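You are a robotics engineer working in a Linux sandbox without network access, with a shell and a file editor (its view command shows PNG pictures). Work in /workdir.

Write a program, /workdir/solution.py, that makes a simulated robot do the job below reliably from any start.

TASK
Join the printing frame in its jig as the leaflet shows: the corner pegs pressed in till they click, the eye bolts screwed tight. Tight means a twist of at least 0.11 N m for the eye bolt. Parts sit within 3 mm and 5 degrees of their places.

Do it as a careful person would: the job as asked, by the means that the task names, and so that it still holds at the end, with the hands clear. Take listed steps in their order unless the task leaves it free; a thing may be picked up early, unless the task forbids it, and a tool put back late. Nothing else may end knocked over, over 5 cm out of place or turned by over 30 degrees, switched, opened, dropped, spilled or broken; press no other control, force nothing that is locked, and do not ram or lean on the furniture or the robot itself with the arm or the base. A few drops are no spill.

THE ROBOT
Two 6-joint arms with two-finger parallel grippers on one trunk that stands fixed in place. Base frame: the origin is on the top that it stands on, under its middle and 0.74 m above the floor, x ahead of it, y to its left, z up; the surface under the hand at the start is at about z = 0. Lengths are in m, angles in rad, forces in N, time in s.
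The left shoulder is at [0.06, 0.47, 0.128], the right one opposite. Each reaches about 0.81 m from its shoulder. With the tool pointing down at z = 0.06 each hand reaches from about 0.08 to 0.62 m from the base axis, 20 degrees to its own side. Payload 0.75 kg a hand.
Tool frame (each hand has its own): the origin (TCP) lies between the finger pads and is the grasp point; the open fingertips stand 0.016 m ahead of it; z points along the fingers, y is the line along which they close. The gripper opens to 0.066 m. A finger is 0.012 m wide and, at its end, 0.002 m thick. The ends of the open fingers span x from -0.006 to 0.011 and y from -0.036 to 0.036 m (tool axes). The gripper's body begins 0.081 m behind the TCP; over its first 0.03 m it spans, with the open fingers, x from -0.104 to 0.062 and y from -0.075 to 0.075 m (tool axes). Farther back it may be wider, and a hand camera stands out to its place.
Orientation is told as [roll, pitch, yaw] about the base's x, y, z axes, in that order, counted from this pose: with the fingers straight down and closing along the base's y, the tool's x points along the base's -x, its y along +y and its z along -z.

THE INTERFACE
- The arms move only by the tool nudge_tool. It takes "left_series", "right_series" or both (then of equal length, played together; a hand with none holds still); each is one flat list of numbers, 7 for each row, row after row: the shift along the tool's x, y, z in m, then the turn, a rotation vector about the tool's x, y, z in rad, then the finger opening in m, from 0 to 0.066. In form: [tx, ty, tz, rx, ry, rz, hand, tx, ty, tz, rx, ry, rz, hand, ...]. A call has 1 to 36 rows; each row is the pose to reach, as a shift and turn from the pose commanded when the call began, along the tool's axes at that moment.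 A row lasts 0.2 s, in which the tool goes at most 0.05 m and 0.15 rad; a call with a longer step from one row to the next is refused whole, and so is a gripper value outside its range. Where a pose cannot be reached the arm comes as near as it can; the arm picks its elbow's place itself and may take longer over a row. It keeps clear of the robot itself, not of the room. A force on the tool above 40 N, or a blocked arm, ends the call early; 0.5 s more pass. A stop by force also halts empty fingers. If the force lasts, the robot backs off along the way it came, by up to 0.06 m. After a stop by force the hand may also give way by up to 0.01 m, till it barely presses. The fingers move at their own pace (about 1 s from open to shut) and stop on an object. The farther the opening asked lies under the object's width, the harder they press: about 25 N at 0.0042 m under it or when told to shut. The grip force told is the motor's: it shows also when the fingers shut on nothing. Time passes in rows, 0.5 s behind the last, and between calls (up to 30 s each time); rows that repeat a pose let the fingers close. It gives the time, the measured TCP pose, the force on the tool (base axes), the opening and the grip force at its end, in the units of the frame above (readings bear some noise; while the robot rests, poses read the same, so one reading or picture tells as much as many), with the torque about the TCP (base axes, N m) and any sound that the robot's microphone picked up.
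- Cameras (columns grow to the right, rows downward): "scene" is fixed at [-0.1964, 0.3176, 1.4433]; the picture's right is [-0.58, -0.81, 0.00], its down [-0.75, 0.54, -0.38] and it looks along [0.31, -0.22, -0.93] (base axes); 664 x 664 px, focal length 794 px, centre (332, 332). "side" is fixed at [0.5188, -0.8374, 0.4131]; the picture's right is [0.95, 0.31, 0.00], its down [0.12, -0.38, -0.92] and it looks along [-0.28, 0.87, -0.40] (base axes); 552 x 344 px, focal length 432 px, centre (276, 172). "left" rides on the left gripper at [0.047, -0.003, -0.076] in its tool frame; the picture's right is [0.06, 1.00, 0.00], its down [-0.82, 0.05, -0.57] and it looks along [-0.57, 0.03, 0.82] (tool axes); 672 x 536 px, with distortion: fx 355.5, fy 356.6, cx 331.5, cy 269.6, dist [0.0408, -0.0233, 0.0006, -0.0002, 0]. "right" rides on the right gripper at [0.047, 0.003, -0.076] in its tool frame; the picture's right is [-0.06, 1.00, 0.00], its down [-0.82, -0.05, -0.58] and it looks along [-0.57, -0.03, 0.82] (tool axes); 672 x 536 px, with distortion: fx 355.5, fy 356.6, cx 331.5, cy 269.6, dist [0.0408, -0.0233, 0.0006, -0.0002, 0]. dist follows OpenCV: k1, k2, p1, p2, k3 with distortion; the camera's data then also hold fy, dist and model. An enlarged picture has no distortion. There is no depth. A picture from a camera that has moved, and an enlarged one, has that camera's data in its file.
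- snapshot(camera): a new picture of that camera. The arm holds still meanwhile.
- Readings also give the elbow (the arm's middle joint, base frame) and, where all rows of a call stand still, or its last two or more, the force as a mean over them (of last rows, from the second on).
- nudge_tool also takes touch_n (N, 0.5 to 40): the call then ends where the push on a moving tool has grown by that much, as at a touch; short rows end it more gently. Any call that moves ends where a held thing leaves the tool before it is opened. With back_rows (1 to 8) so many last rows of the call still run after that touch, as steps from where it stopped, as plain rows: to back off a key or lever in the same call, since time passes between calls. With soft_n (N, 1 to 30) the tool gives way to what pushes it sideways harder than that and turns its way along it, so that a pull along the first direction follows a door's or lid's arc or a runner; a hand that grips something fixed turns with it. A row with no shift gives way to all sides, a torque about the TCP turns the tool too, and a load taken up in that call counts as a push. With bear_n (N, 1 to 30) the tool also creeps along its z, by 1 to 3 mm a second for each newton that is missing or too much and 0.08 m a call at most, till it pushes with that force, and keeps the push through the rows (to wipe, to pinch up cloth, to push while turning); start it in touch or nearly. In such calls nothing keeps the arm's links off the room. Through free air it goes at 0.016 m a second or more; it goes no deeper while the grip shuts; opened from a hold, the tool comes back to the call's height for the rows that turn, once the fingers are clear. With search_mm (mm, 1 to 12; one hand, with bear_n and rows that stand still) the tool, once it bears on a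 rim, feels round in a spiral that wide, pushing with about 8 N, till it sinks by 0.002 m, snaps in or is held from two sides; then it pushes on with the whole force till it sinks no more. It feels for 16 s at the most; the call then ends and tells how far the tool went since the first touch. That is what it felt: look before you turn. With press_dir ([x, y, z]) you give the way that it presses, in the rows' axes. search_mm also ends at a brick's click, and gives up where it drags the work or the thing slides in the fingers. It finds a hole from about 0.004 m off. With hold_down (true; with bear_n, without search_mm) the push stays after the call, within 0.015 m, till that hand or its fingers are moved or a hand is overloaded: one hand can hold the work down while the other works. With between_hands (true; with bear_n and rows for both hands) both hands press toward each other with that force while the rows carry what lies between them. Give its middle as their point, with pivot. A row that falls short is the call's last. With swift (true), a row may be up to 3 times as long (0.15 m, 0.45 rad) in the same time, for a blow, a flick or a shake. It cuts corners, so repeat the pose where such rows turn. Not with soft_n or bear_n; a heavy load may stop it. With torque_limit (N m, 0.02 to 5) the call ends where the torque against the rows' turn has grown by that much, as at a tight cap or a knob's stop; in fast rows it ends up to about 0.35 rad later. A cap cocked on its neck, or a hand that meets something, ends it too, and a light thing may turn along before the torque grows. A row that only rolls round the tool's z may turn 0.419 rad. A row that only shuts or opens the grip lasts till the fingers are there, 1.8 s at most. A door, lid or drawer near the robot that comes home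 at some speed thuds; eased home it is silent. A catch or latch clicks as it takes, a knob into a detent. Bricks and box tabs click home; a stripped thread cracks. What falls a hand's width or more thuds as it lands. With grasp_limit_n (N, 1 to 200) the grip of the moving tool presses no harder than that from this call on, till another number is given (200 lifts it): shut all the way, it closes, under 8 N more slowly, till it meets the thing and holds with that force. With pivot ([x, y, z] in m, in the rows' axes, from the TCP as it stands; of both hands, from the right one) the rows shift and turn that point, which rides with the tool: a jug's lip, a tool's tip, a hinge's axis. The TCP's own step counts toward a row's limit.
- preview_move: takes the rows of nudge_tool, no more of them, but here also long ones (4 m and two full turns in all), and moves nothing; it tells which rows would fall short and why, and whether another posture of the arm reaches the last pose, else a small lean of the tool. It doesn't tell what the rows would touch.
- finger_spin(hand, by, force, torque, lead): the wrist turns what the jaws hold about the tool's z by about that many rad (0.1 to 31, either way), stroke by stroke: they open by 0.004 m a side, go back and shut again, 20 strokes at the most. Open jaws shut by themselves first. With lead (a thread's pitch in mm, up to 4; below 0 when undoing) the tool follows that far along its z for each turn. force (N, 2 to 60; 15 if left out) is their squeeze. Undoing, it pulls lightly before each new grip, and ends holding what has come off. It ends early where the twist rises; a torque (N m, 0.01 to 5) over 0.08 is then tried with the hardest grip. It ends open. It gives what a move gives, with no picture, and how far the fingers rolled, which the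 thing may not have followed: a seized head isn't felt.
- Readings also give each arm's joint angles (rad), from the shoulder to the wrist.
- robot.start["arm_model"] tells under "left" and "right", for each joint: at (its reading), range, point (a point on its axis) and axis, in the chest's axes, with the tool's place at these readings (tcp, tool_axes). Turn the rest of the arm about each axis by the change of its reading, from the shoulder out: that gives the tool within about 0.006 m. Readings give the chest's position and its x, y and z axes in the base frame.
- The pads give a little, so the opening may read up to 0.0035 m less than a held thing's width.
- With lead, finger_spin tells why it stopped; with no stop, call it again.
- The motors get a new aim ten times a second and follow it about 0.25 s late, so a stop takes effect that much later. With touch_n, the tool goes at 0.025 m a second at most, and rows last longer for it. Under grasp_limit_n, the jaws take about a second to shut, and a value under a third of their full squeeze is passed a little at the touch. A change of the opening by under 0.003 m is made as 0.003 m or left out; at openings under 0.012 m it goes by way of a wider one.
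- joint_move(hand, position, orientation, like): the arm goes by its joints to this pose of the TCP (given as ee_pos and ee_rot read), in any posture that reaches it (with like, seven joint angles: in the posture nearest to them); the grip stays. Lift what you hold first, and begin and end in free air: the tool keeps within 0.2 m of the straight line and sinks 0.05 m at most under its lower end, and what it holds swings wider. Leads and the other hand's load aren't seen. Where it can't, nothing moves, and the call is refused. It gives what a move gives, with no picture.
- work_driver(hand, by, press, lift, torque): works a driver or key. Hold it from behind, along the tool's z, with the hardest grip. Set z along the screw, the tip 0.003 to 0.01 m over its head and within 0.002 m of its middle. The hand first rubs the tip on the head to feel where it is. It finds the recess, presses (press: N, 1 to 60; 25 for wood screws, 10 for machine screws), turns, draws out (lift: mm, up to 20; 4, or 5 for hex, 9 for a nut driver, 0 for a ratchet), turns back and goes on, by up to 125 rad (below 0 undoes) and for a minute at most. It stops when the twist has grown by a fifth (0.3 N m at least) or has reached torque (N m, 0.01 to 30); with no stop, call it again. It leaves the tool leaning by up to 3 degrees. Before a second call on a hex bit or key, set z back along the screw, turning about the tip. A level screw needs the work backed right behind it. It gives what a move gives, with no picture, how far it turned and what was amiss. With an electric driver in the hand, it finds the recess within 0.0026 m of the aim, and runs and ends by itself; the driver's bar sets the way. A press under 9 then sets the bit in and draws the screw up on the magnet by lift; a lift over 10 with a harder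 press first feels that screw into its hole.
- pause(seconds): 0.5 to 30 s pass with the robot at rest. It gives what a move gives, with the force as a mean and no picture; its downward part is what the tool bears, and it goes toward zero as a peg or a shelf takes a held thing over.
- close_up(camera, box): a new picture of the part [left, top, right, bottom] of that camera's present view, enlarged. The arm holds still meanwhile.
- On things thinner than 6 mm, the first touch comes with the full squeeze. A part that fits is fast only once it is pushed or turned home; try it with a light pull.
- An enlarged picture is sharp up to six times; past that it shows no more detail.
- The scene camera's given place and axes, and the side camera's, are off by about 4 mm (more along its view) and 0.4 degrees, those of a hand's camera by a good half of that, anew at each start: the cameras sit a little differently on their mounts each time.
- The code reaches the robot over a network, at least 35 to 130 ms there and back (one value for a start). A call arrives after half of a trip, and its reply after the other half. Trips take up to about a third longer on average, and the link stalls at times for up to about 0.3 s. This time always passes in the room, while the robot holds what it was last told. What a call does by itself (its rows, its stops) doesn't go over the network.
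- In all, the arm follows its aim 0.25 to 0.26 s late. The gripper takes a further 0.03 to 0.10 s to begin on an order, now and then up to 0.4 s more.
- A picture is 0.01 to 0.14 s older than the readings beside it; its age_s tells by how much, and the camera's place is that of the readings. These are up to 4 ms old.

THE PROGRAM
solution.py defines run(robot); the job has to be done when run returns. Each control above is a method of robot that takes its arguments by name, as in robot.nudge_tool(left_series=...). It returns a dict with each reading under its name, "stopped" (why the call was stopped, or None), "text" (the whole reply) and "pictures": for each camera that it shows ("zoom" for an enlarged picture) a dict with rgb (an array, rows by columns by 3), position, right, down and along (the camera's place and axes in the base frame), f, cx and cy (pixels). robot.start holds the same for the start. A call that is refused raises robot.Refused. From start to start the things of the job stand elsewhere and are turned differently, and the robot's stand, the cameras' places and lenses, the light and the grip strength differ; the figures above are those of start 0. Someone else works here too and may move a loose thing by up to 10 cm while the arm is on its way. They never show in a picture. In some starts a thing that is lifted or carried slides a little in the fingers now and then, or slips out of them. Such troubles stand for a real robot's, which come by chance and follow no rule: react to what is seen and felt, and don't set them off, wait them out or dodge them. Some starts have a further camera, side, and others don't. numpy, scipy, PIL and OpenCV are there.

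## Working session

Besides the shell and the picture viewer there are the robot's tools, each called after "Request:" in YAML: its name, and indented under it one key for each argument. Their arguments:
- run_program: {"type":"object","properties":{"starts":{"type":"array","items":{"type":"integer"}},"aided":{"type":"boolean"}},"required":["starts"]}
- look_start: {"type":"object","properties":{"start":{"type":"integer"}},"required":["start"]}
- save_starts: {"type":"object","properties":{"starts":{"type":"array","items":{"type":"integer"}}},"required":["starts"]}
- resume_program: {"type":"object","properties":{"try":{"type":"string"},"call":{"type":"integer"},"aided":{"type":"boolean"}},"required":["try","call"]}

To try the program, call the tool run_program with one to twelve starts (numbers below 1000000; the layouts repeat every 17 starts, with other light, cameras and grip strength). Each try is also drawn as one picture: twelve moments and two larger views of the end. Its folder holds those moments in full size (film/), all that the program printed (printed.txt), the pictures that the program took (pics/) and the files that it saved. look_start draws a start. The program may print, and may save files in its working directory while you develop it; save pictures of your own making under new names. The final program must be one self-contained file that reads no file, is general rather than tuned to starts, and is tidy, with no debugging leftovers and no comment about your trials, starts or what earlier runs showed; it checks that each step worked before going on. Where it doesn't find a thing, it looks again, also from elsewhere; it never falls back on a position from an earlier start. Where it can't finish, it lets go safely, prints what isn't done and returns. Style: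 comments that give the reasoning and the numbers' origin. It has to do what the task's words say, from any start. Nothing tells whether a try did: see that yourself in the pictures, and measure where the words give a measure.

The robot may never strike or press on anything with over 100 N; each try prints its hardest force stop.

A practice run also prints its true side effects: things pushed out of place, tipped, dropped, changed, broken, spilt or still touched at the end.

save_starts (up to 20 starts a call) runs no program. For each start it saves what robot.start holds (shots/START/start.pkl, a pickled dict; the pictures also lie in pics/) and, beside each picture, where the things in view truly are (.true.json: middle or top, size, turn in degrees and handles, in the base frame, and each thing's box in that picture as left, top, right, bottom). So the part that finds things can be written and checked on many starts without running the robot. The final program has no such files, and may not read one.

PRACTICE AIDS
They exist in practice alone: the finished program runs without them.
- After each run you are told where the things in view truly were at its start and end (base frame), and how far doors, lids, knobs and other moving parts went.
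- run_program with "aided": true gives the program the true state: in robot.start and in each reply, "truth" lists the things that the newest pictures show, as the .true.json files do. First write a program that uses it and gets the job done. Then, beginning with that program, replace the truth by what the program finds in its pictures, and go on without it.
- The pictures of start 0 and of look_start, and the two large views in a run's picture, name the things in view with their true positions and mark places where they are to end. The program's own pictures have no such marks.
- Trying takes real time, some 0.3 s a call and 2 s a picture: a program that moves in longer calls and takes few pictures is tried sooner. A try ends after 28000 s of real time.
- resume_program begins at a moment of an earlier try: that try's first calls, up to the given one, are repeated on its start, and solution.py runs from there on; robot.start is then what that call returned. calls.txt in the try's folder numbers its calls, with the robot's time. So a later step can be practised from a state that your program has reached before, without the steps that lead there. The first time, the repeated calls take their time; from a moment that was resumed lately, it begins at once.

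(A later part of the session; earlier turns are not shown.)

```bash
cd /workdir; ls; ls dev dev/parts data runs; wc -l dev/*.py dev/parts/*.py; df -h /workdir | tail -1
```

```text
data
dev
pics
runs
shots
solution.py
start0
data:
close.pkl
found.pkl
s0.pkl
s1.pkl
s10.pkl
s11.pkl
s12.pkl
s13.pkl
s14.pkl
s2.pkl
s3.pkl
s4.pkl
s5.pkl
s6.pkl
s7.pkl
s8.pkl
s9.pkl

dev:
__pycache__
build.py
ed.py
kin0.py
lib.py
mont.py
parts
surv0.py
t_find.py
t_map.py
tools.py

dev/parts:
a_head.py
b_geom.py
c_vision.py
d_shapes.py
e_find.py

runs:
002_start4
003_start4
004_start0
005_start4
006_start0
006_start1
006_start2
006_start3
006_start5
006_start6
006_start7
006_start8
007_start10
007_start11
007_start12
007_start13
007_start14
007_start15
007_start16
007_start2
007_start9
008_start4
    7 dev/build.py
   21 dev/ed.py
   55 dev/kin0.py
  715 dev/lib.py
   14 dev/mont.py
   21 dev/surv0.py
   19 dev/t_find.py
   12 dev/t_map.py
   20 dev/tools.py
    7 dev/parts/a_head.py
  123 dev/parts/b_geom.py
  146 dev/parts/c_vision.py
  223 dev/parts/d_shapes.py
  217 dev/parts/e_find.py
 1600 total
/dev/vda        252G  2.3G   79G   3% /
```

```bash
cd /workdir/dev; cat parts/a_head.py parts/b_geom.py parts/c_vision.py
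```

```text
"""Join the printing frame in its jig."""
import cv2
import numpy as np
from scipy import ndimage
from scipy.optimize import least_squares
from scipy.spatial.transform import Rotation


# ---------------------------------------------------------------- poses and kinematics

X, Y, Z = np.eye(3)
DOWN = np.diag([-1.0, 1.0, -1.0])  # the tool's axes at roll = pitch = yaw = 0
inv, norm, rad = np.linalg.inv, np.linalg.norm, np.radians


def unit(v):
    return v / np.maximum(norm(v, axis=-1, keepdims=True), 1e-12)


def wrap(angle, period=2 * np.pi):
    return (angle + period / 2) % period - period / 2


def turn(vector):
    return cv2.Rodrigues(np.asarray(vector, float))[0]


def rotvec(R):
    return Rotation.from_matrix(R[:3, :3]).as_rotvec()


def pose(R=np.eye(3), p=(0, 0, 0)):
    T = np.eye(4)
    T[:3, :3], T[:3, 3] = R, p
    return T


def shift(p):
    return pose(p=p)


def flat(x, y, z, yaw):
    return pose(turn(Z * yaw), (x, y, z))


def heading(v):
    return np.arctan2(v[1], v[0])


def between(a, b):
    return np.arctan2(norm(np.cross(a, b)), np.dot(a, b))


def swing(a, b):
    """The shortest turn that takes direction a to direction b."""
    return turn(unit(np.cross(a, b)) * between(a, b))


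def carry(T, points):
    return np.asarray(points) @ T[:3, :3].T + T[:3, 3]


def nudged(T, step):
    """T shifted by step[:3] and turned about its own origin by step[3:], in the outer axes."""
    return pose(turn(step[3:]) @ T[:3, :3], T[:3, 3] + step[:3])


def gap(A, B):
    """The step for which nudged(A, step) is B."""
    return np.r_[B[:3, 3] - A[:3, 3], rotvec(B[:3, :3] @ A[:3, :3].T)]


class Chain:
    """One arm's kinematics: waist, shoulder, elbow, then a roll-pitch-roll wrist.

    Lengths and ranges come from robot.start["arm_model"]. Its third joint is a dummy, and the
    left arm counts its three rolling joints the other way round; here both arms count alike.
    """
    REAL = [0, 1, 3, 4, 5, 6]

    def __init__(self, model, chest):
        points = np.array(model["point"])[self.REAL] + chest
        mirror = np.sign(model["axis"][0][2])
        self.sign = np.array([mirror, 1, 1, mirror, 1, mirror])
        q = self.joints(model["at"])
        self.low, self.high = np.array(model["range"])[self.REAL].T
        self.shoulder = points[1]
        self.upper = (turn(Z * q[0]) @ turn(Y * q[1])).T @ (points[2] - points[1]) * (1, 0, 1)
        self.fore = norm(points[4] - points[2])
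        self.hand = norm(np.add(model["tcp"], chest) - points[4])

    def joints(self, reading):
        return np.array(reading)[self.REAL] * self.sign

    def frames(self, q):
        """The tool's pose, a point on each joint's axis, and the axes."""
        waist = turn(Z * q[0])
        elbow = self.shoulder + waist @ turn(Y * q[1]) @ self.upper
        fore = waist @ turn(Y * (q[1] + q[2] - np.pi / 2)) @ turn(X * q[3])
        wrist = elbow + fore[:, 0] * self.fore
        R = fore @ turn(Y * q[4]) @ turn(X * q[5]) @ turn(Y * np.pi / 2)
        points = np.array([self.shoulder, self.shoulder, elbow, wrist, wrist, wrist])
        axes = np.array([Z, waist[:, 1], waist[:, 1], fore[:, 0], fore[:, 1], R[:, 2]])
        return pose(R, wrist + R[:, 2] * self.hand), points, axes

    def tool(self, q):
        return self.frames(q)[0]

    def solve(self, T, near=None):
        """Joint angles for the tool pose T (elbow up), or None if it is too far away.

        With near, the wrist's angles are those next to it, even beyond a joint's range.
        """
        wrist = T[:3, 3] - T[:3, 2] * self.hand - self.shoulder
        out, far, upper = np.hypot(*wrist[:2]), norm(wrist), norm(self.upper)
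        cosine = (upper ** 2 + far ** 2 - self.fore ** 2) / (2 * upper * far)
        if abs(cosine) > 1:
            return None
        lean = np.arctan2(out, wrist[2]) - np.arccos(cosine)
        shoulder = lean - np.arctan2(self.upper[0], self.upper[2])
        pitch = np.arctan2(out - upper * np.sin(lean), wrist[2] - upper * np.cos(lean))
        fore = turn(Z * heading(wrist)) @ turn(Y * (pitch - np.pi / 2))
        M = fore.T @ T[:3, :3] @ turn(-Y * np.pi / 2)
        q = np.array([heading(wrist), shoulder, pitch - shoulder, np.arctan2(M[1, 0], -M[2, 0]),
                      np.arccos(np.clip(M[0, 0], -1, 1)), np.arctan2(M[0, 1], M[0, 2])])
        return q if near is None else near + wrap(q - near)

    def margin(self, q):
        return min((q - self.low).min(), (self.high - q).min())


# ---------------------------------------------------------------- pictures

def blur(image, sigma):
    return cv2.GaussianBlur(image, (0, 0), sigma)


def disc(radius):
    return cv2.getStructuringElement(cv2.MORPH_ELLIPSE, (2 * int(radius) + 1,) * 2)


def grow(mask, radius):
    return cv2.dilate(mask.astype(np.uint8), disc(radius)) > 0


def shrink(mask, radius):
    return cv2.erode(mask.astype(np.uint8), disc(radius)) > 0


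def ground_grid(low, high, cell, z=0.0):
    """Points of a level plane; as a picture, its columns follow x and its rows y."""
    x, y = np.meshgrid(np.arange(low[0], high[0], cell, dtype=np.float32),
                       np.arange(low[1], high[1], cell, dtype=np.float32))
    return np.stack([x, y, np.full_like(x, z)], -1)


class View:
    """A pinhole picture and the pose of its camera. hidden marks pixels that the robot covers."""

    def __init__(self, rgb, focal, centre, T):
        self.rgb, self.focal, self.centre, self.T = rgb, focal, np.asarray(centre, float), T
        self.hidden = np.zeros(rgb.shape[:2], np.uint8)

    @classmethod
    def of(cls, picture):
        # The given centre counts from the picture's corner, arrays from the first pixel's middle.
        f, centre = picture["f"], np.array([picture["cx"], picture["cy"]]) - 0.5
        axes = np.array([picture["right"], picture["down"], picture["along"]]).T
        T = pose(Rotation.from_matrix(axes).as_matrix(), picture["position"])
        view = cls(np.ascontiguousarray(picture["rgb"]), f, centre, T)
        if picture.get("dist") is not None:
            K = np.array([[f, 0, centre[0]], [0, f, centre[1]], [0, 0, 1]])
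            lens = K.copy()
            lens[1, 1] = picture.get("fy", f)
            maps = cv2.initUndistortRectifyMap(lens, np.array(picture["dist"], float), None, K,
                                               view.hidden.shape[::-1], cv2.CV_32FC1)
            view.rgb = cv2.remap(view.rgb, *maps, cv2.INTER_CUBIC, borderMode=cv2.BORDER_REPLICATE)
            view.hidden = cv2.remap(view.hidden, *maps, cv2.INTER_NEAREST, borderValue=1)
        return view

    @property
    def eye(self):
        return self.T[:3, 3]

    def project(self, points):
        local = (np.asarray(points) - self.eye) @ self.T[:3, :3]
        return local[..., :2] / np.maximum(local[..., 2:], 1e-3) * self.focal + self.centre

    def on_plane(self, pixels, z):
        xy = (np.asarray(pixels, float) - self.centre) / self.focal
        rays = xy @ self.T[:3, :2].T + self.T[:3, 2]
        return self.eye + rays * (z - self.eye[2]) / np.minimum(rays[..., 2:], -1e-3)

    def scale(self, point):
        """Pixels to the metre at that point."""
        return self.focal / max((point - self.eye) @ self.T[:3, 2], 0.02)

    def sample(self, pixels):
        """Colours at a 2-D array of pixel positions, and which of them are really seen."""
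        pixels = np.clip(pixels, -9, 9999).astype(np.float32)
        colours = cv2.remap(self.rgb, pixels, None, cv2.INTER_LINEAR,
                            borderMode=cv2.BORDER_REPLICATE)
        hidden = cv2.remap(self.hidden, pixels, None, cv2.INTER_NEAREST, borderValue=1)
        return colours.astype(np.float32), hidden == 0

    def look_at(self, points):
        return self.sample(self.project(points))

    def hide(self, bodies, margin=0):
        """Mark what convex bodies (each given by its corners) cover."""
        for corners in bodies:
            hull = cv2.convexHull(np.clip(self.project(corners), -9e3, 9e3).round().astype(np.int32))
            cv2.fillConvexPoly(self.hidden, hull, 1)
            if margin:
                cv2.polylines(self.hidden, [hull], True, 1, 2 * margin)


def plan_view(eye, low, high, cell):
    """A blank view from the same eye, looking straight down, to paste several pictures into."""
    size = np.ceil(np.subtract(high, low) / cell).astype(int)
    centre = ((eye[0] - low[0]) / cell, (high[1] - eye[1]) / cell)
    view = View(np.zeros((size[1], size[0], 3), np.uint8), eye[2] / cell, centre,
                pose(np.diag([1.0, -1.0, -1.0]), eye))
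    view.hidden[:] = 1
    return view


def paste(plan, view):
    """Both share one eye, so a homography maps one on the other whatever the depth."""
    rows, columns = view.hidden.shape
    corners = np.float32([[0, 0], [columns, 0], [columns, rows], [0, rows]])
    H = cv2.getPerspectiveTransform(corners, np.float32(plan.project(view.on_plane(corners, 0))))
    size = plan.hidden.shape[::-1]
    seen = shrink(cv2.warpPerspective(1 - view.hidden, H, size, flags=cv2.INTER_NEAREST), 2)
    plan.rgb[seen] = cv2.warpPerspective(view.rgb, H, size, flags=cv2.INTER_CUBIC)[seen]
    plan.hidden[seen] = 0


def grain(colours, usable):
    """The fine pattern of a surface, free of exposure, colour cast and soft shadows.

    Band-passed logarithms of brightness and of two colour ratios; tanh keeps a few hard edges
    from outvoting the faint streaks and paint spots.
    """
    r, g, b = np.moveaxis(np.log(colours + 8), -1, 0)
    weight = usable.astype(np.float32)
    channels = np.stack([(r + g + b) / 3, 1.5 * (r - g), (r + g) / 2 - b], -1) * weight[..., None]
    fine, wide = (blur(channels, s) / (blur(weight, s)[..., None] + 1e-3) for s in (1.0, 5.0))
    return np.tanh((fine - wide) / 0.06) * weight[..., None]


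def match_patches(first, second, usable, reach, half=18, stride=18):
    """Where patches of first lie in second: (row, column, shift, sharpness of the peak)."""
    found = []
    share = cv2.blur(usable.astype(np.float32), (2 * half + 1,) * 2)
    edge = half + reach
    for i in range(edge, len(first) - edge, stride):
        for j in range(edge, first.shape[1] - edge, stride):
            if share[i, j] < 0.65 or not usable[i, j]:
                continue
            score = cv2.matchTemplate(second[i - edge:i + edge + 1, j - edge:j + edge + 1],
                                      first[i - half:i + half + 1, j - half:j + half + 1],
                                      cv2.TM_CCORR_NORMED)
            _, best, _, (u, v) = cv2.minMaxLoc(score)
            if best < 0.4 or min(u, v) == 0 or max(u, v) == 2 * reach:
                continue
            s = score[v - 1:v + 2, u - 1:u + 2].astype(float)
            cross = (s[0, 2] + s[2, 0] - s[0, 0] - s[2, 2]) / 4
            bend = np.array([[2 * best - s[1, 0] - s[1, 2], cross],
                             [cross, 2 * best - s[0, 1] - s[2, 1]]])
            if np.linalg.det(bend) > 1e-6:
                slope = np.array([s[1, 2] - s[1, 0], s[2, 1] - s[0, 1]]) / 2
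                offset = np.array([u, v]) - reach + np.clip(np.linalg.solve(bend, slope), -1, 1)
                found.append((i, j, offset, np.linalg.cholesky(bend / (1.1 - best)).T))
    return found
```

```bash
cd /workdir/dev; cat parts/d_shapes.py parts/e_find.py
```

```text
# ---------------------------------------------------------------- shapes, and fitting them
# Each solid gives its distance field and the edges that an eye may see, as rows of
# [point, direction of the edge, direction out of the solid], all in the thing's own axes.

def circle(count):
    angle = (np.arange(count) + 0.5) * 2 * np.pi / count
    return np.stack([np.cos(angle), np.sin(angle), 0 * angle], 1)


def line_edge(a, b, outward, spacing):
    count = max(2, int(norm(np.subtract(b, a)) / spacing))
    points = a + np.outer((np.arange(count) + 0.5) / count, np.subtract(b, a))
    return np.c_[points, np.tile(np.r_[unit(np.subtract(b, a)), outward], (count, 1))]


def box_corners(low, high):
    return np.array([[x, y, z] for x in (low[0], high[0]) for y in (low[1], high[1])
                     for z in (low[2], high[2])], float)


class Block:
    """Only the edges of its top are used: those at its foot drown in contact shadow."""

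    def __init__(self, a, b, sides=(X, -X, Y, -Y)):
        self.middle, self.half = np.add(a, b) / 2, np.abs(np.subtract(b, a)) / 2
        self.corners = box_corners(a, b)
        rows = []
        for side in sides:
            centre, along = self.middle + (side + Z) * self.half, np.cross(Z, side) * self.half
            rows.append(line_edge(centre - along, centre + along, side, 0.004))
        self.rows = np.vstack(rows)

    def distance(self, points):
        d = np.abs(points - self.middle) - self.half
        return norm(np.maximum(d, 0), axis=-1) + np.minimum(d.max(-1), 0)

    def edges(self, eye):
        return self.rows


class Rod:
    """A cylinder about z whose rims are broken by a small bevel."""

    def __init__(self, radius, low, high, bevel):
        self.radius, self.low, self.high, self.bevel = radius, low, high, bevel
        self.corners = np.vstack([circle(12) * radius + Z * z for z in (low, high)])

    def distance(self, points):
        side = np.hypot(points[..., 0], points[..., 1]) - self.radius
        end = np.maximum(self.low - points[..., 2], points[..., 2] - self.high)
        return np.maximum(np.maximum(side, end), (side + end + self.bevel) * 0.7)

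    def edges(self, eye):
        rows, out = [], circle(int(self.radius / 0.00022))
        aside = np.hypot(*eye[:2])
        if aside > 1.5 * self.radius:
            for way in (-1, 1):
                n = turn(Z * (heading(eye) + way * np.arccos(self.radius / aside)))[:, 0]
                rows.append(line_edge(n * self.radius + Z * (self.low + self.bevel),
                                      n * self.radius + Z * (self.high - self.bevel), n, 0.0013))
        for z, way in ((self.low, -1), (self.high, 1)):
            # A rim is outline where just one of its two faces is turned to the eye.
            n = out[(out @ eye > self.radius) != ((eye[2] - z) * way > 0)]
            rim = n * (self.radius - self.bevel * 0.3) + Z * (z - way * self.bevel * 0.3)
            rows.append(np.c_[rim, np.cross(Z, n), n + Z * way])
        return np.vstack(rows)


class Ring:
    """A torus in the x-z plane."""

    def __init__(self, height, radius, wire):
        self.middle, self.radius, self.wire = Z * height, radius, wire
        self.spokes = circle(48)[:, [0, 2, 1]]
        rim = self.middle + self.spokes[::4] * (radius + wire)
        self.corners = np.vstack([rim + Y * wire, rim - Y * wire])

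    def distance(self, points):
        p = points - self.middle
        return np.hypot(np.hypot(p[..., 0], p[..., 2]) - self.radius, p[..., 1]) - self.wire

    def edges(self, eye):
        core, along = self.middle + self.spokes * self.radius, np.cross(Y, self.spokes)
        n = unit(np.cross(along, eye - core))
        return np.vstack([np.c_[core + way * self.wire * n, along, way * n] for way in (1, -1)])


class Shape:
    """Solids, round holes in their tops as (x, y, z, radius), and whether it is all black."""

    def __init__(self, solids, holes=(), black=False):
        self.solids, self.black = solids, black
        self.holes = np.array(holes, float).reshape(-1, 4)
        self.corners = np.vstack([solid.corners for solid in solids])
        self.middle = (self.corners.min(0) + self.corners.max(0)) / 2
        self.radius = norm(self.corners - self.middle, axis=1).max()

    def distance(self, points):
        return np.min([solid.distance(points) for solid in self.solids], 0)

    def edges(self, eye):
        """Visible edges; a last column is 1 where the inner side is known to be the darker."""
        rows = np.vstack([solid.edges(eye) for solid in self.solids])
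        rows = np.c_[rows, np.full(len(rows), float(self.black))]
        n = circle(20)
        rows = np.vstack([rows] + [np.c_[hole[:3] + n * hole[3], np.cross(Z, n), n, np.ones(20)]
                                   for hole in self.holes])
        steps = np.r_[0, np.geomspace(0.001, 0.04, 14)][:, None, None]
        sight = rows[:, :3] + steps * unit(eye - rows[:, :3])
        return rows[self.distance(sight).min(0) > -0.0002]


def seek_edges(view, points, along, outward, polar, reach):
    """Look for the best colour step across each edge, up to reach pixels to either side.

    Gives the pixel found, the edge's normal in the picture, the step's strength (0 where
    there is none) and whether the edge is in sight at all.
    """
    pixels = view.project(points)
    normal = unit(view.project(points + along * 1e-4) - pixels)[:, ::-1] * (1, -1)
    facing = ((view.project(points + outward * 1e-4) - pixels) * normal).sum(1)
    normal *= np.where(facing < 0, -1, 1)[:, None]
    offsets = np.arange(-np.ceil(reach) - 2, np.ceil(reach) + 2.1, 0.5)
    across = pixels[:, None] + offsets[:, None] * normal[:, None]
    colours, seen = view.sample(across)
    for way in (-1.2, 1.2):  # three scan lines side by side tame the sensor's grain
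        colours += view.sample(across + way * (normal[:, ::-1] * (1, -1))[:, None])[0]
    slope = ndimage.gaussian_filter1d(colours, 1.6, axis=1, order=1)
    level = ndimage.uniform_filter1d(colours.mean(-1), 13, axis=1) + 60
    strength = np.where(polar[:, None] > 0, slope.sum(-1) / np.sqrt(3), norm(slope, axis=-1))
    peak = (strength >= np.roll(strength, 1, 1)) & (strength > np.roll(strength, -1, 1))
    peak &= ndimage.minimum_filter1d(seen, 7, axis=1) & (np.abs(offsets) <= reach)
    merit = np.where(peak, strength / level, 0)
    k = np.clip((np.minimum(merit, 0.2) * np.exp(-(offsets / reach) ** 2)).argmax(1), 1,
                len(offsets) - 2)
    i = np.arange(len(k))
    a, b, c = strength[i, k - 1], strength[i, k], strength[i, k + 1]
    offset = offsets[k] + 0.25 * np.clip((c - a) / np.maximum(2 * b - a - c, 1e-6), -1, 1)
    middle = len(offsets) // 2
    return pixels + offset[:, None] * normal, normal, merit[i, k], seen[:, middle - 3:middle + 4].all(1)


def fit_shape(shape, start, views, slack, reaches=(0.003, 0.002, 0.0012, 0.0008, 0.0008)):
    """Pull a shape's edges onto the pictures' edges, looking less far (reaches, m) each round.

    slack is how far the pose may be from start (one sigma): a 6 x n matrix whose columns are
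    steps of the shape's middle as for nudged(), or just its diagonal. Gives the pose, the share
    of the edges in sight that were met, and the share that is in sight.
    """
    basis = np.diag(slack) if np.ndim(slack) == 1 else np.asarray(slack)
    centred, back = start @ shift(shape.middle), shift(-shape.middle)
    x = np.zeros(basis.shape[1])
    for reach in reaches:
        T = nudged(centred, basis @ x) @ back
        middle, rows, sighted, total = carry(T, shape.middle), [], 0, 0
        for view in views:
            edges = shape.edges(carry(inv(T), view.eye))
            points, scale = carry(T, edges[:, :3]), view.scale(middle)
            found, normal, strength, seen = seek_edges(
                view, points, edges[:, 3:6] @ T[:3, :3].T, edges[:, 6:9] @ T[:3, :3].T,
                edges[:, 9], max(reach * scale, 2.0))
            pixels = view.project(points)
            pull = np.stack([((view.project(points + 1e-5 * axis) - pixels) * normal).sum(1)
                             for axis in np.eye(3)], 1) / 1e-5
            miss = ((found - pixels) * normal).sum(1)
            # An edge is good to half a pixel, and the model to a quarter of a millimetre.
            noise = np.hypot(0.5, 0.00025 * scale)
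            block = np.c_[np.c_[pull, np.cross(points - middle, pull)] @ basis, miss] / noise
            weight = np.clip((strength - 0.008) / 0.02, 0, 1) * seen
            rows.append(np.c_[block, weight])
            sighted, total = sighted + seen.sum(), total + len(seen)
        rows = np.vstack(rows)
        J, miss, weight = rows[:, :-2], rows[:, -2], rows[:, -1]
        step = np.zeros_like(x)
        for width in (max(1.5, reach / 0.0005), max(1.5, reach / 0.001), max(1.2, reach / 0.0015)):
            # Neighbouring edge points share their errors, so four count as one.
            w = 0.25 * weight / (1 + ((miss - J @ step) / width) ** 2) ** 2
            step = np.linalg.solve(J.T @ (J * w[:, None]) + np.eye(len(x)), J.T @ (w * miss) - x)
        x += step
    met = (weight * (np.abs(miss - J @ step) < 1.5)).sum()
    return nudged(centred, basis @ x) @ back, met / max(sighted, 1), sighted / max(total, 1)


# The parts, measured in enlarged pictures. Bars, holders and the jig have their origin under
# their middle and their length along x; pegs and bolts have it at their tip and z to their head.
BOARD, STOP, BAR, LAP, WIDTH = 0.012, 0.028, 0.024, 0.012, 0.030
HOLE = 0.0055


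def long_bar(inserts):
    ends = [Block((way * 0.09, -0.015, 0), (way * 0.12, 0.015, LAP), (way * X, Y, -Y))
            for way in (1, -1)]
    return Shape([Block((-0.09, -0.015, 0), (0.09, 0.015, BAR))] + ends,
                 [(x, 0, LAP, HOLE) for x in (0.105, -0.105)]
                 + [(x, 0, BAR, 0.0035) for x in inserts])


def jig_shape():
    solids = [Block((-0.145, -0.115, 0), (0.145, 0.115, BOARD))]
    for corner in box_corners((-1, -1, 1), (1, 1, 1))[::2]:
        x, y = corner[0] * X, corner[1] * Y
        solids += [Block(corner * (0.121, 0.045, BOARD), corner * (0.133, 0.103, STOP), (x, y, -y)),
                   Block(corner * (0.075, 0.091, BOARD), corner * (0.121, 0.103, STOP), (-x, y))]
    return Shape(solids)


SHAPES = {
    "pale bar": long_bar(()),
    "dark bar": long_bar((0.05, -0.05)),
    "short bar": Shape([Block((-0.09, -0.015, LAP), (0.09, 0.015, BAR)),
                        Block((-0.06, -0.015, 0), (0.06, 0.015, BAR), (Y,))],
                       [(x, 0, BAR, HOLE) for x in (0.075, -0.075)]),
    "peg holder": Shape([Block((-0.1, -0.02, 0), (0.1, 0.02, 0.03))],
                        [(x, 0, 0.03, 0.0058) for x in (0.075, -0.075, 0.025, -0.025)]),
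    "bolt holder": Shape([Block((-0.06, -0.02, 0), (0.06, 0.02, 0.024))],
                         [(x, 0, 0.024, 0.0038) for x in (0.0325, -0.0325)]),
    "peg": Shape([Rod(0.005, 0, 0.024, 0.001), Rod(0.009, 0.022, 0.034, 0.001)], black=True),
    "bolt": Shape([Rod(0.003, 0, 0.016, 0.0005), Rod(0.008, 0.014, 0.017, 0.0005),
                   Ring(0.032, 0.0128, 0.0032)]),
    "jig": jig_shape(),
}


# ---------------------------------------------------------------- finding things in a plan view

LEVEL = np.array([0.003, 0.003, 1e-5, 1e-5, 1e-5, 0.03])  # slack of a thing that lies flat
SMALL = ("peg", "bolt")
# Lying on a level top, a peg rests on its head's rim and its tip, so its head is raised by 11
# degrees; a bolt rests on its collar and its eye, which dips by 10 degrees.
LYING = {"peg": rad(11), "bolt": rad(-10)}


class Thing:
    def __init__(self, kind, T):
        self.kind, self.T, self.shape = kind, T, SHAPES[kind]
        self.place = None  # where in the frame it has been put, if it has

    @property
    def middle(self):
        return carry(self.T, self.shape.middle)

    def distance(self, points):
        return self.shape.distance(carry(inv(self.T), points))

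    def bodies(self):
        return [carry(self.T, solid.corners) for solid in self.shape.solids]


class Tones:
    """A plan view's pixels sorted by colour against the green bench, which takes out the cast.

    In natural logarithms, wood is 0.5 to 0.8 warmer (red over blue) and 0.3 to 0.55 redder (red
    over green) than the bench; grey things are 0.1 to 0.2 redder; shadows keep the bench's hue.
    """

    def __init__(self, plan):
        self.plan, self.cell = plan, plan.eye[2] / plan.focal
        seen = plan.hidden == 0
        r, g, b = np.moveaxis(np.log(blur(plan.rgb.astype(np.float32), 1.2) + 6), -1, 0)
        light, red, warm = (r + g + b) / 3, r - g, r - b
        sparse = [a[::5, ::5][seen[::5, ::5]] for a in (light, red, warm)]
        bench = sparse[1] < np.percentile(sparse[1], 8) + 0.12
        self.light, self.red, self.warm = (a - np.median(s[bench])
                                           for a, s in zip((light, red, warm), sparse))
        around = cv2.blur(self.light * seen, (self.pixels(0.06),) * 2)
        self.wood = seen & (self.warm > 0.33) & (self.red > 0.17)
        self.black = seen & (self.light < around - 0.12) & (self.red > 0.04) & (self.warm < 0.3)
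        self.white = seen & (self.light > 0.1) & (self.red > 0.1) & (self.warm < 0.33)

    def pixels(self, length):
        return max(1, int(round(length / self.cell)))

    def blobs(self, mask, least, most):
        """Middles and masks' labels of the blobs whose area (m^2) is in that range."""
        _, labels, stats, middles = cv2.connectedComponentsWithStats(mask.astype(np.uint8))
        area = stats[:, cv2.CC_STAT_AREA] * self.cell ** 2
        keep = [i for i in np.argsort(-area) if i and least < area[i] < most]
        return middles[keep], keep, labels

    def rings(self, field, inner, outer, order):
        """How well a field of directions (times order) points outward in a ring round each pixel."""
        n = self.pixels(outer) + 1
        spot = ground_grid((-n, -n), (n + 1, n + 1), 1) @ (1, 1j, 0) * self.cell
        band = (abs(spot) > inner) & (abs(spot) < outer)
        ring = band * np.exp(1j * order * np.angle(spot)) / band.sum()
        return sum(cv2.filter2D(part(field), -1, part(ring)) for part in (np.real, np.imag))

    def peaks(self, score, least, apart):
        highest = cv2.dilate(score, np.ones((self.pixels(apart),) * 2, np.uint8))
        return self.blobs((score > least) & (score >= highest), 0, 1)[0]


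def find_jig(tones):
    """Match a stencil of the board, with its green stops and a bare rim, to the wood."""
    cell, plan, shape = 0.003, tones.plan, SHAPES["jig"]
    grid = ground_grid((-0.05, -0.6), (0.75, 0.6), cell, BOARD)
    wood = cv2.remap(tones.wood.astype(np.float32), plan.project(grid).astype(np.float32), None, 1)
    spots = ground_grid((-0.2, -0.2), (0.2, 0.2), cell, BOARD)
    best = (0, None)
    for yaw in rad(np.arange(-180, 0, 3)):  # this half turn keeps the jig's y away from the robot
        local = spots @ turn(Z * yaw)
        board = shape.solids[0].distance(local - 0.001 * Z)
        stencil = (board < 0) - 2.0 * ((board > 0) & (board < 0.009))
        stencil[shape.distance(local + 0.008 * Z) < 0] = -2
        score = cv2.matchTemplate(wood, stencil.astype(np.float32), cv2.TM_CCORR)
        _, value, _, (u, v) = cv2.minMaxLoc(score / (stencil > 0).sum())
        if value > best[0]:
            best = (value, flat(*(grid[v, u] - spots[0, 0]), yaw))
    if best[0] > 0.5:
        T, met, _ = fit_shape(shape, best[1], [plan], LEVEL * 2, (0.006, 0.004, 0.002, 0.0012, 0.001))
        if met > 0.35:
            return Thing("jig", T)


def find_leaflet(tones):
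    """The two ends of the leaflet's lower edge, which stands on the bench."""
    _, keep, labels = tones.blobs(grow(tones.white, tones.pixels(0.003)), 0.02, 0.4)
    for label in keep:
        hull = cv2.convexHull(cv2.findNonZero((labels == label).astype(np.uint8)))
        corners = tones.plan.on_plane(cv2.approxPolyDP(hull, tones.pixels(0.008), True)[:, 0], 0)
        sides = [(a, b) for a, b in zip(corners, np.roll(corners, 1, 0))
                 if 0.2 < norm(a - b) < 0.5 and abs(unit(a - b)[1]) > 0.9]
        if sides and corners[:, 0].min() > 0.3:  # the pale floor lies nearer than that
            return sorted(min(sides, key=lambda side: side[0][0] + side[1][0]), key=lambda p: p[1])


def find_holes(tones):
    """Pixels where the picture gets lighter outward all round a hole's rim, with wood beyond."""
    slope = cv2.Sobel(tones.light, -1, 1, 0) + 1j * cv2.Sobel(tones.light, -1, 0, 1)
    score = tones.rings(slope / (np.abs(slope) + 0.3), 0.003, 0.006, 1)
    score *= tones.rings(tones.wood.astype(np.complex64), 0.008, 0.011, 0) > 0.6
    return tones.peaks(score, 0.3, 0.016)


def find_wood(tones, floor):
    """Bars and holders: two holes at the right distance suggest one, its edges must confirm it."""
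    plan, holes, found = tones.plan, find_holes(tones), []
    for kind in ("peg holder", "dark bar", "pale bar", "short bar", "bolt holder"):
        shape = SHAPES[kind]
        half, height = shape.holes[0, [0, 2]]
        top = np.outer(np.linspace(-0.8, 0.8, 30), X * half) + Z * shape.corners[:, 2].max()
        top = np.vstack([top + 0.01 * Y, top - 0.01 * Y])
        for pair in ((a, b) for i, a in enumerate(holes) for b in holes[:i]):
            a, b = plan.on_plane(pair, height)
            z = floor((a + b) / 2)
            a, b = plan.on_plane(pair, height + z)
            if abs(norm(a - b) - 2 * half) > 0.005:
                continue
            T = flat(*((a + b) / 2)[:2], z, heading(a - b))
            at = plan.project(carry(T, top)).T[::-1]
            if (ndimage.map_coordinates(tones.wood, at, order=0).mean() < 0.85
                    or any(t.distance(carry(T, top)).min() < 0.002 for t in found)):
                continue
            # The further holes tell the dark bar from the pale one, the holder from a short bar.
            inside, beside = (ndimage.map_coordinates(
                tones.light, plan.project(carry(T, shape.holes[:, :3] + step)).T[::-1], order=0)
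                for step in (0, 0.01 * X))
            if (beside - inside)[2:].min(initial=1) < 0.25:
                continue
            T, met, _ = fit_shape(shape, T, [plan], LEVEL)
            if met > 0.5:
                found.append(Thing(kind, T))
    return found


def edge_field(rgb, hidden):
    """Edge directions as complex numbers of the doubled angle, faint and strong ones alike."""
    logs = np.log(blur(rgb.astype(np.float32), 0.9) + 15)
    slope = cv2.Sobel(logs, -1, 1, 0) + 1j * cv2.Sobel(logs, -1, 0, 1)
    field = (slope ** 2).sum(-1) * ~grow(hidden, 2)
    return field / (np.abs(field) + 0.15)


def lying(kind, middle, yaw, rise, roll=0.0):
    """Pose of a peg or bolt whose head points toward yaw and is raised by rise."""
    R = turn(Z * yaw) @ turn(-Y * rise) @ np.array([Y, Z, X]).T @ turn(Z * roll)
    return pose(R, middle) @ shift(-SHAPES[kind].middle)


def best_poses(shape, view, poses, reach, count):
    """Slide each of the poses across the view by up to reach; gives those that suit it best."""
    middle = carry(poses[0], shape.middle)
    cell = 0.0006
    half = int((shape.radius + reach) / cell * 1.3)
    zoom = view.scale(middle) * cell
    window = view.project(middle) + ground_grid((-half, -half), (half, half), 1)[..., :2] * zoom
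    colours, seen = view.sample(window)
    field = edge_field(colours, ~seen)
    field = blur(field.real, 1.2) + 1j * blur(field.imag, 1.2)
    steps = np.arange(-int(reach / cell / 2), int(reach / cell / 2) + 1) * 2
    slides = np.stack(np.meshgrid(steps, steps), -1).reshape(-1, 2)
    ranked = []
    for T in poses:
        edges = shape.edges(carry(inv(T), view.eye))
        pixels = view.project(carry(T, edges[:, :3]))
        along = unit(view.project(carry(T, edges[:, :3] + 1e-4 * edges[:, 3:6])) - pixels)
        at = np.clip(((pixels - window[0, 0]) / zoom).round().astype(int) + slides[:, None],
                     0, 2 * half - 1)
        score = -(field[at[..., 1], at[..., 0]] @ (along @ (1, -1j)) ** 2).real / len(edges)
        move = view.T[:3, :2] @ slides[score.argmax()] * cell
        ranked.append((score.max(), shift(move) @ T))
    return [T for _, T in sorted(ranked, key=lambda entry: -entry[0])[:count]]


def small_spots(tones, kind):
    """Pixels where a bolt may be (a ring of edges: its eye) or a peg (a thick black spot: its head)."""
    if kind == "bolt":
        field = edge_field(tones.plan.rgb, tones.plan.hidden)
        return tones.peaks(tones.rings(field, 0.0085, 0.017, 2), 0.2, 0.03)
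    solid = shrink(grow(tones.black, tones.pixels(0.0015)), tones.pixels(0.0015))
    thick = cv2.distanceTransform(solid.astype(np.uint8), cv2.DIST_L2, 5) * tones.cell
    dark = cv2.blur(tones.light, (tones.pixels(0.04),) * 2) - blur(tones.light, tones.pixels(0.004))
    return tones.peaks(blur(thick, 1.5) * (dark > 0.12), 0.0048, 0.03)


def find_small(tones, kind, floor):
    """Pegs or bolts on their sides, also such as lean on something."""
    plan, shape, found = tones.plan, SHAPES[kind], []
    slack = np.array([0.003, 0.003, 0.001, 0.1, 0.1, 0.2])
    for spot in small_spots(tones, kind):
        head = plan.on_plane(spot, floor(plan.on_plane(spot, 0.014)) + 0.008)
        best = (0, None)
        for leans in ([(0, 0)], [(rise, roll) for rise in (-0.55, -0.25, 0.3)
                                 for roll in ((0,) if kind == "peg" else (-0.4, 0, 0.4))]):
            poses = [lying(kind, head - 0.009 * turn(Z * yaw)[:, 0], yaw, LYING[kind] + rise, roll)
                     for yaw in rad(np.arange(0, 360, 12)) for rise, roll in leans]
            for T in best_poses(shape, plan, poses, 0.005, 3):
                T, met, sighted = fit_shape(shape, T, [plan], slack)
                best = max(best, (met * min(1, sighted / 0.8), T), key=lambda entry: entry[0])
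            if not 0.4 < best[0] < 0.8:
                break
        found.append(best)
    things = []
    for met, T in sorted(found, key=lambda entry: -entry[0]):
        if met > 0.5 and all(norm(carry(T, shape.middle) - t.middle) > 0.013 for t in things):
            things.append(Thing(kind, T))
            things[-1].met = met
    return things
```

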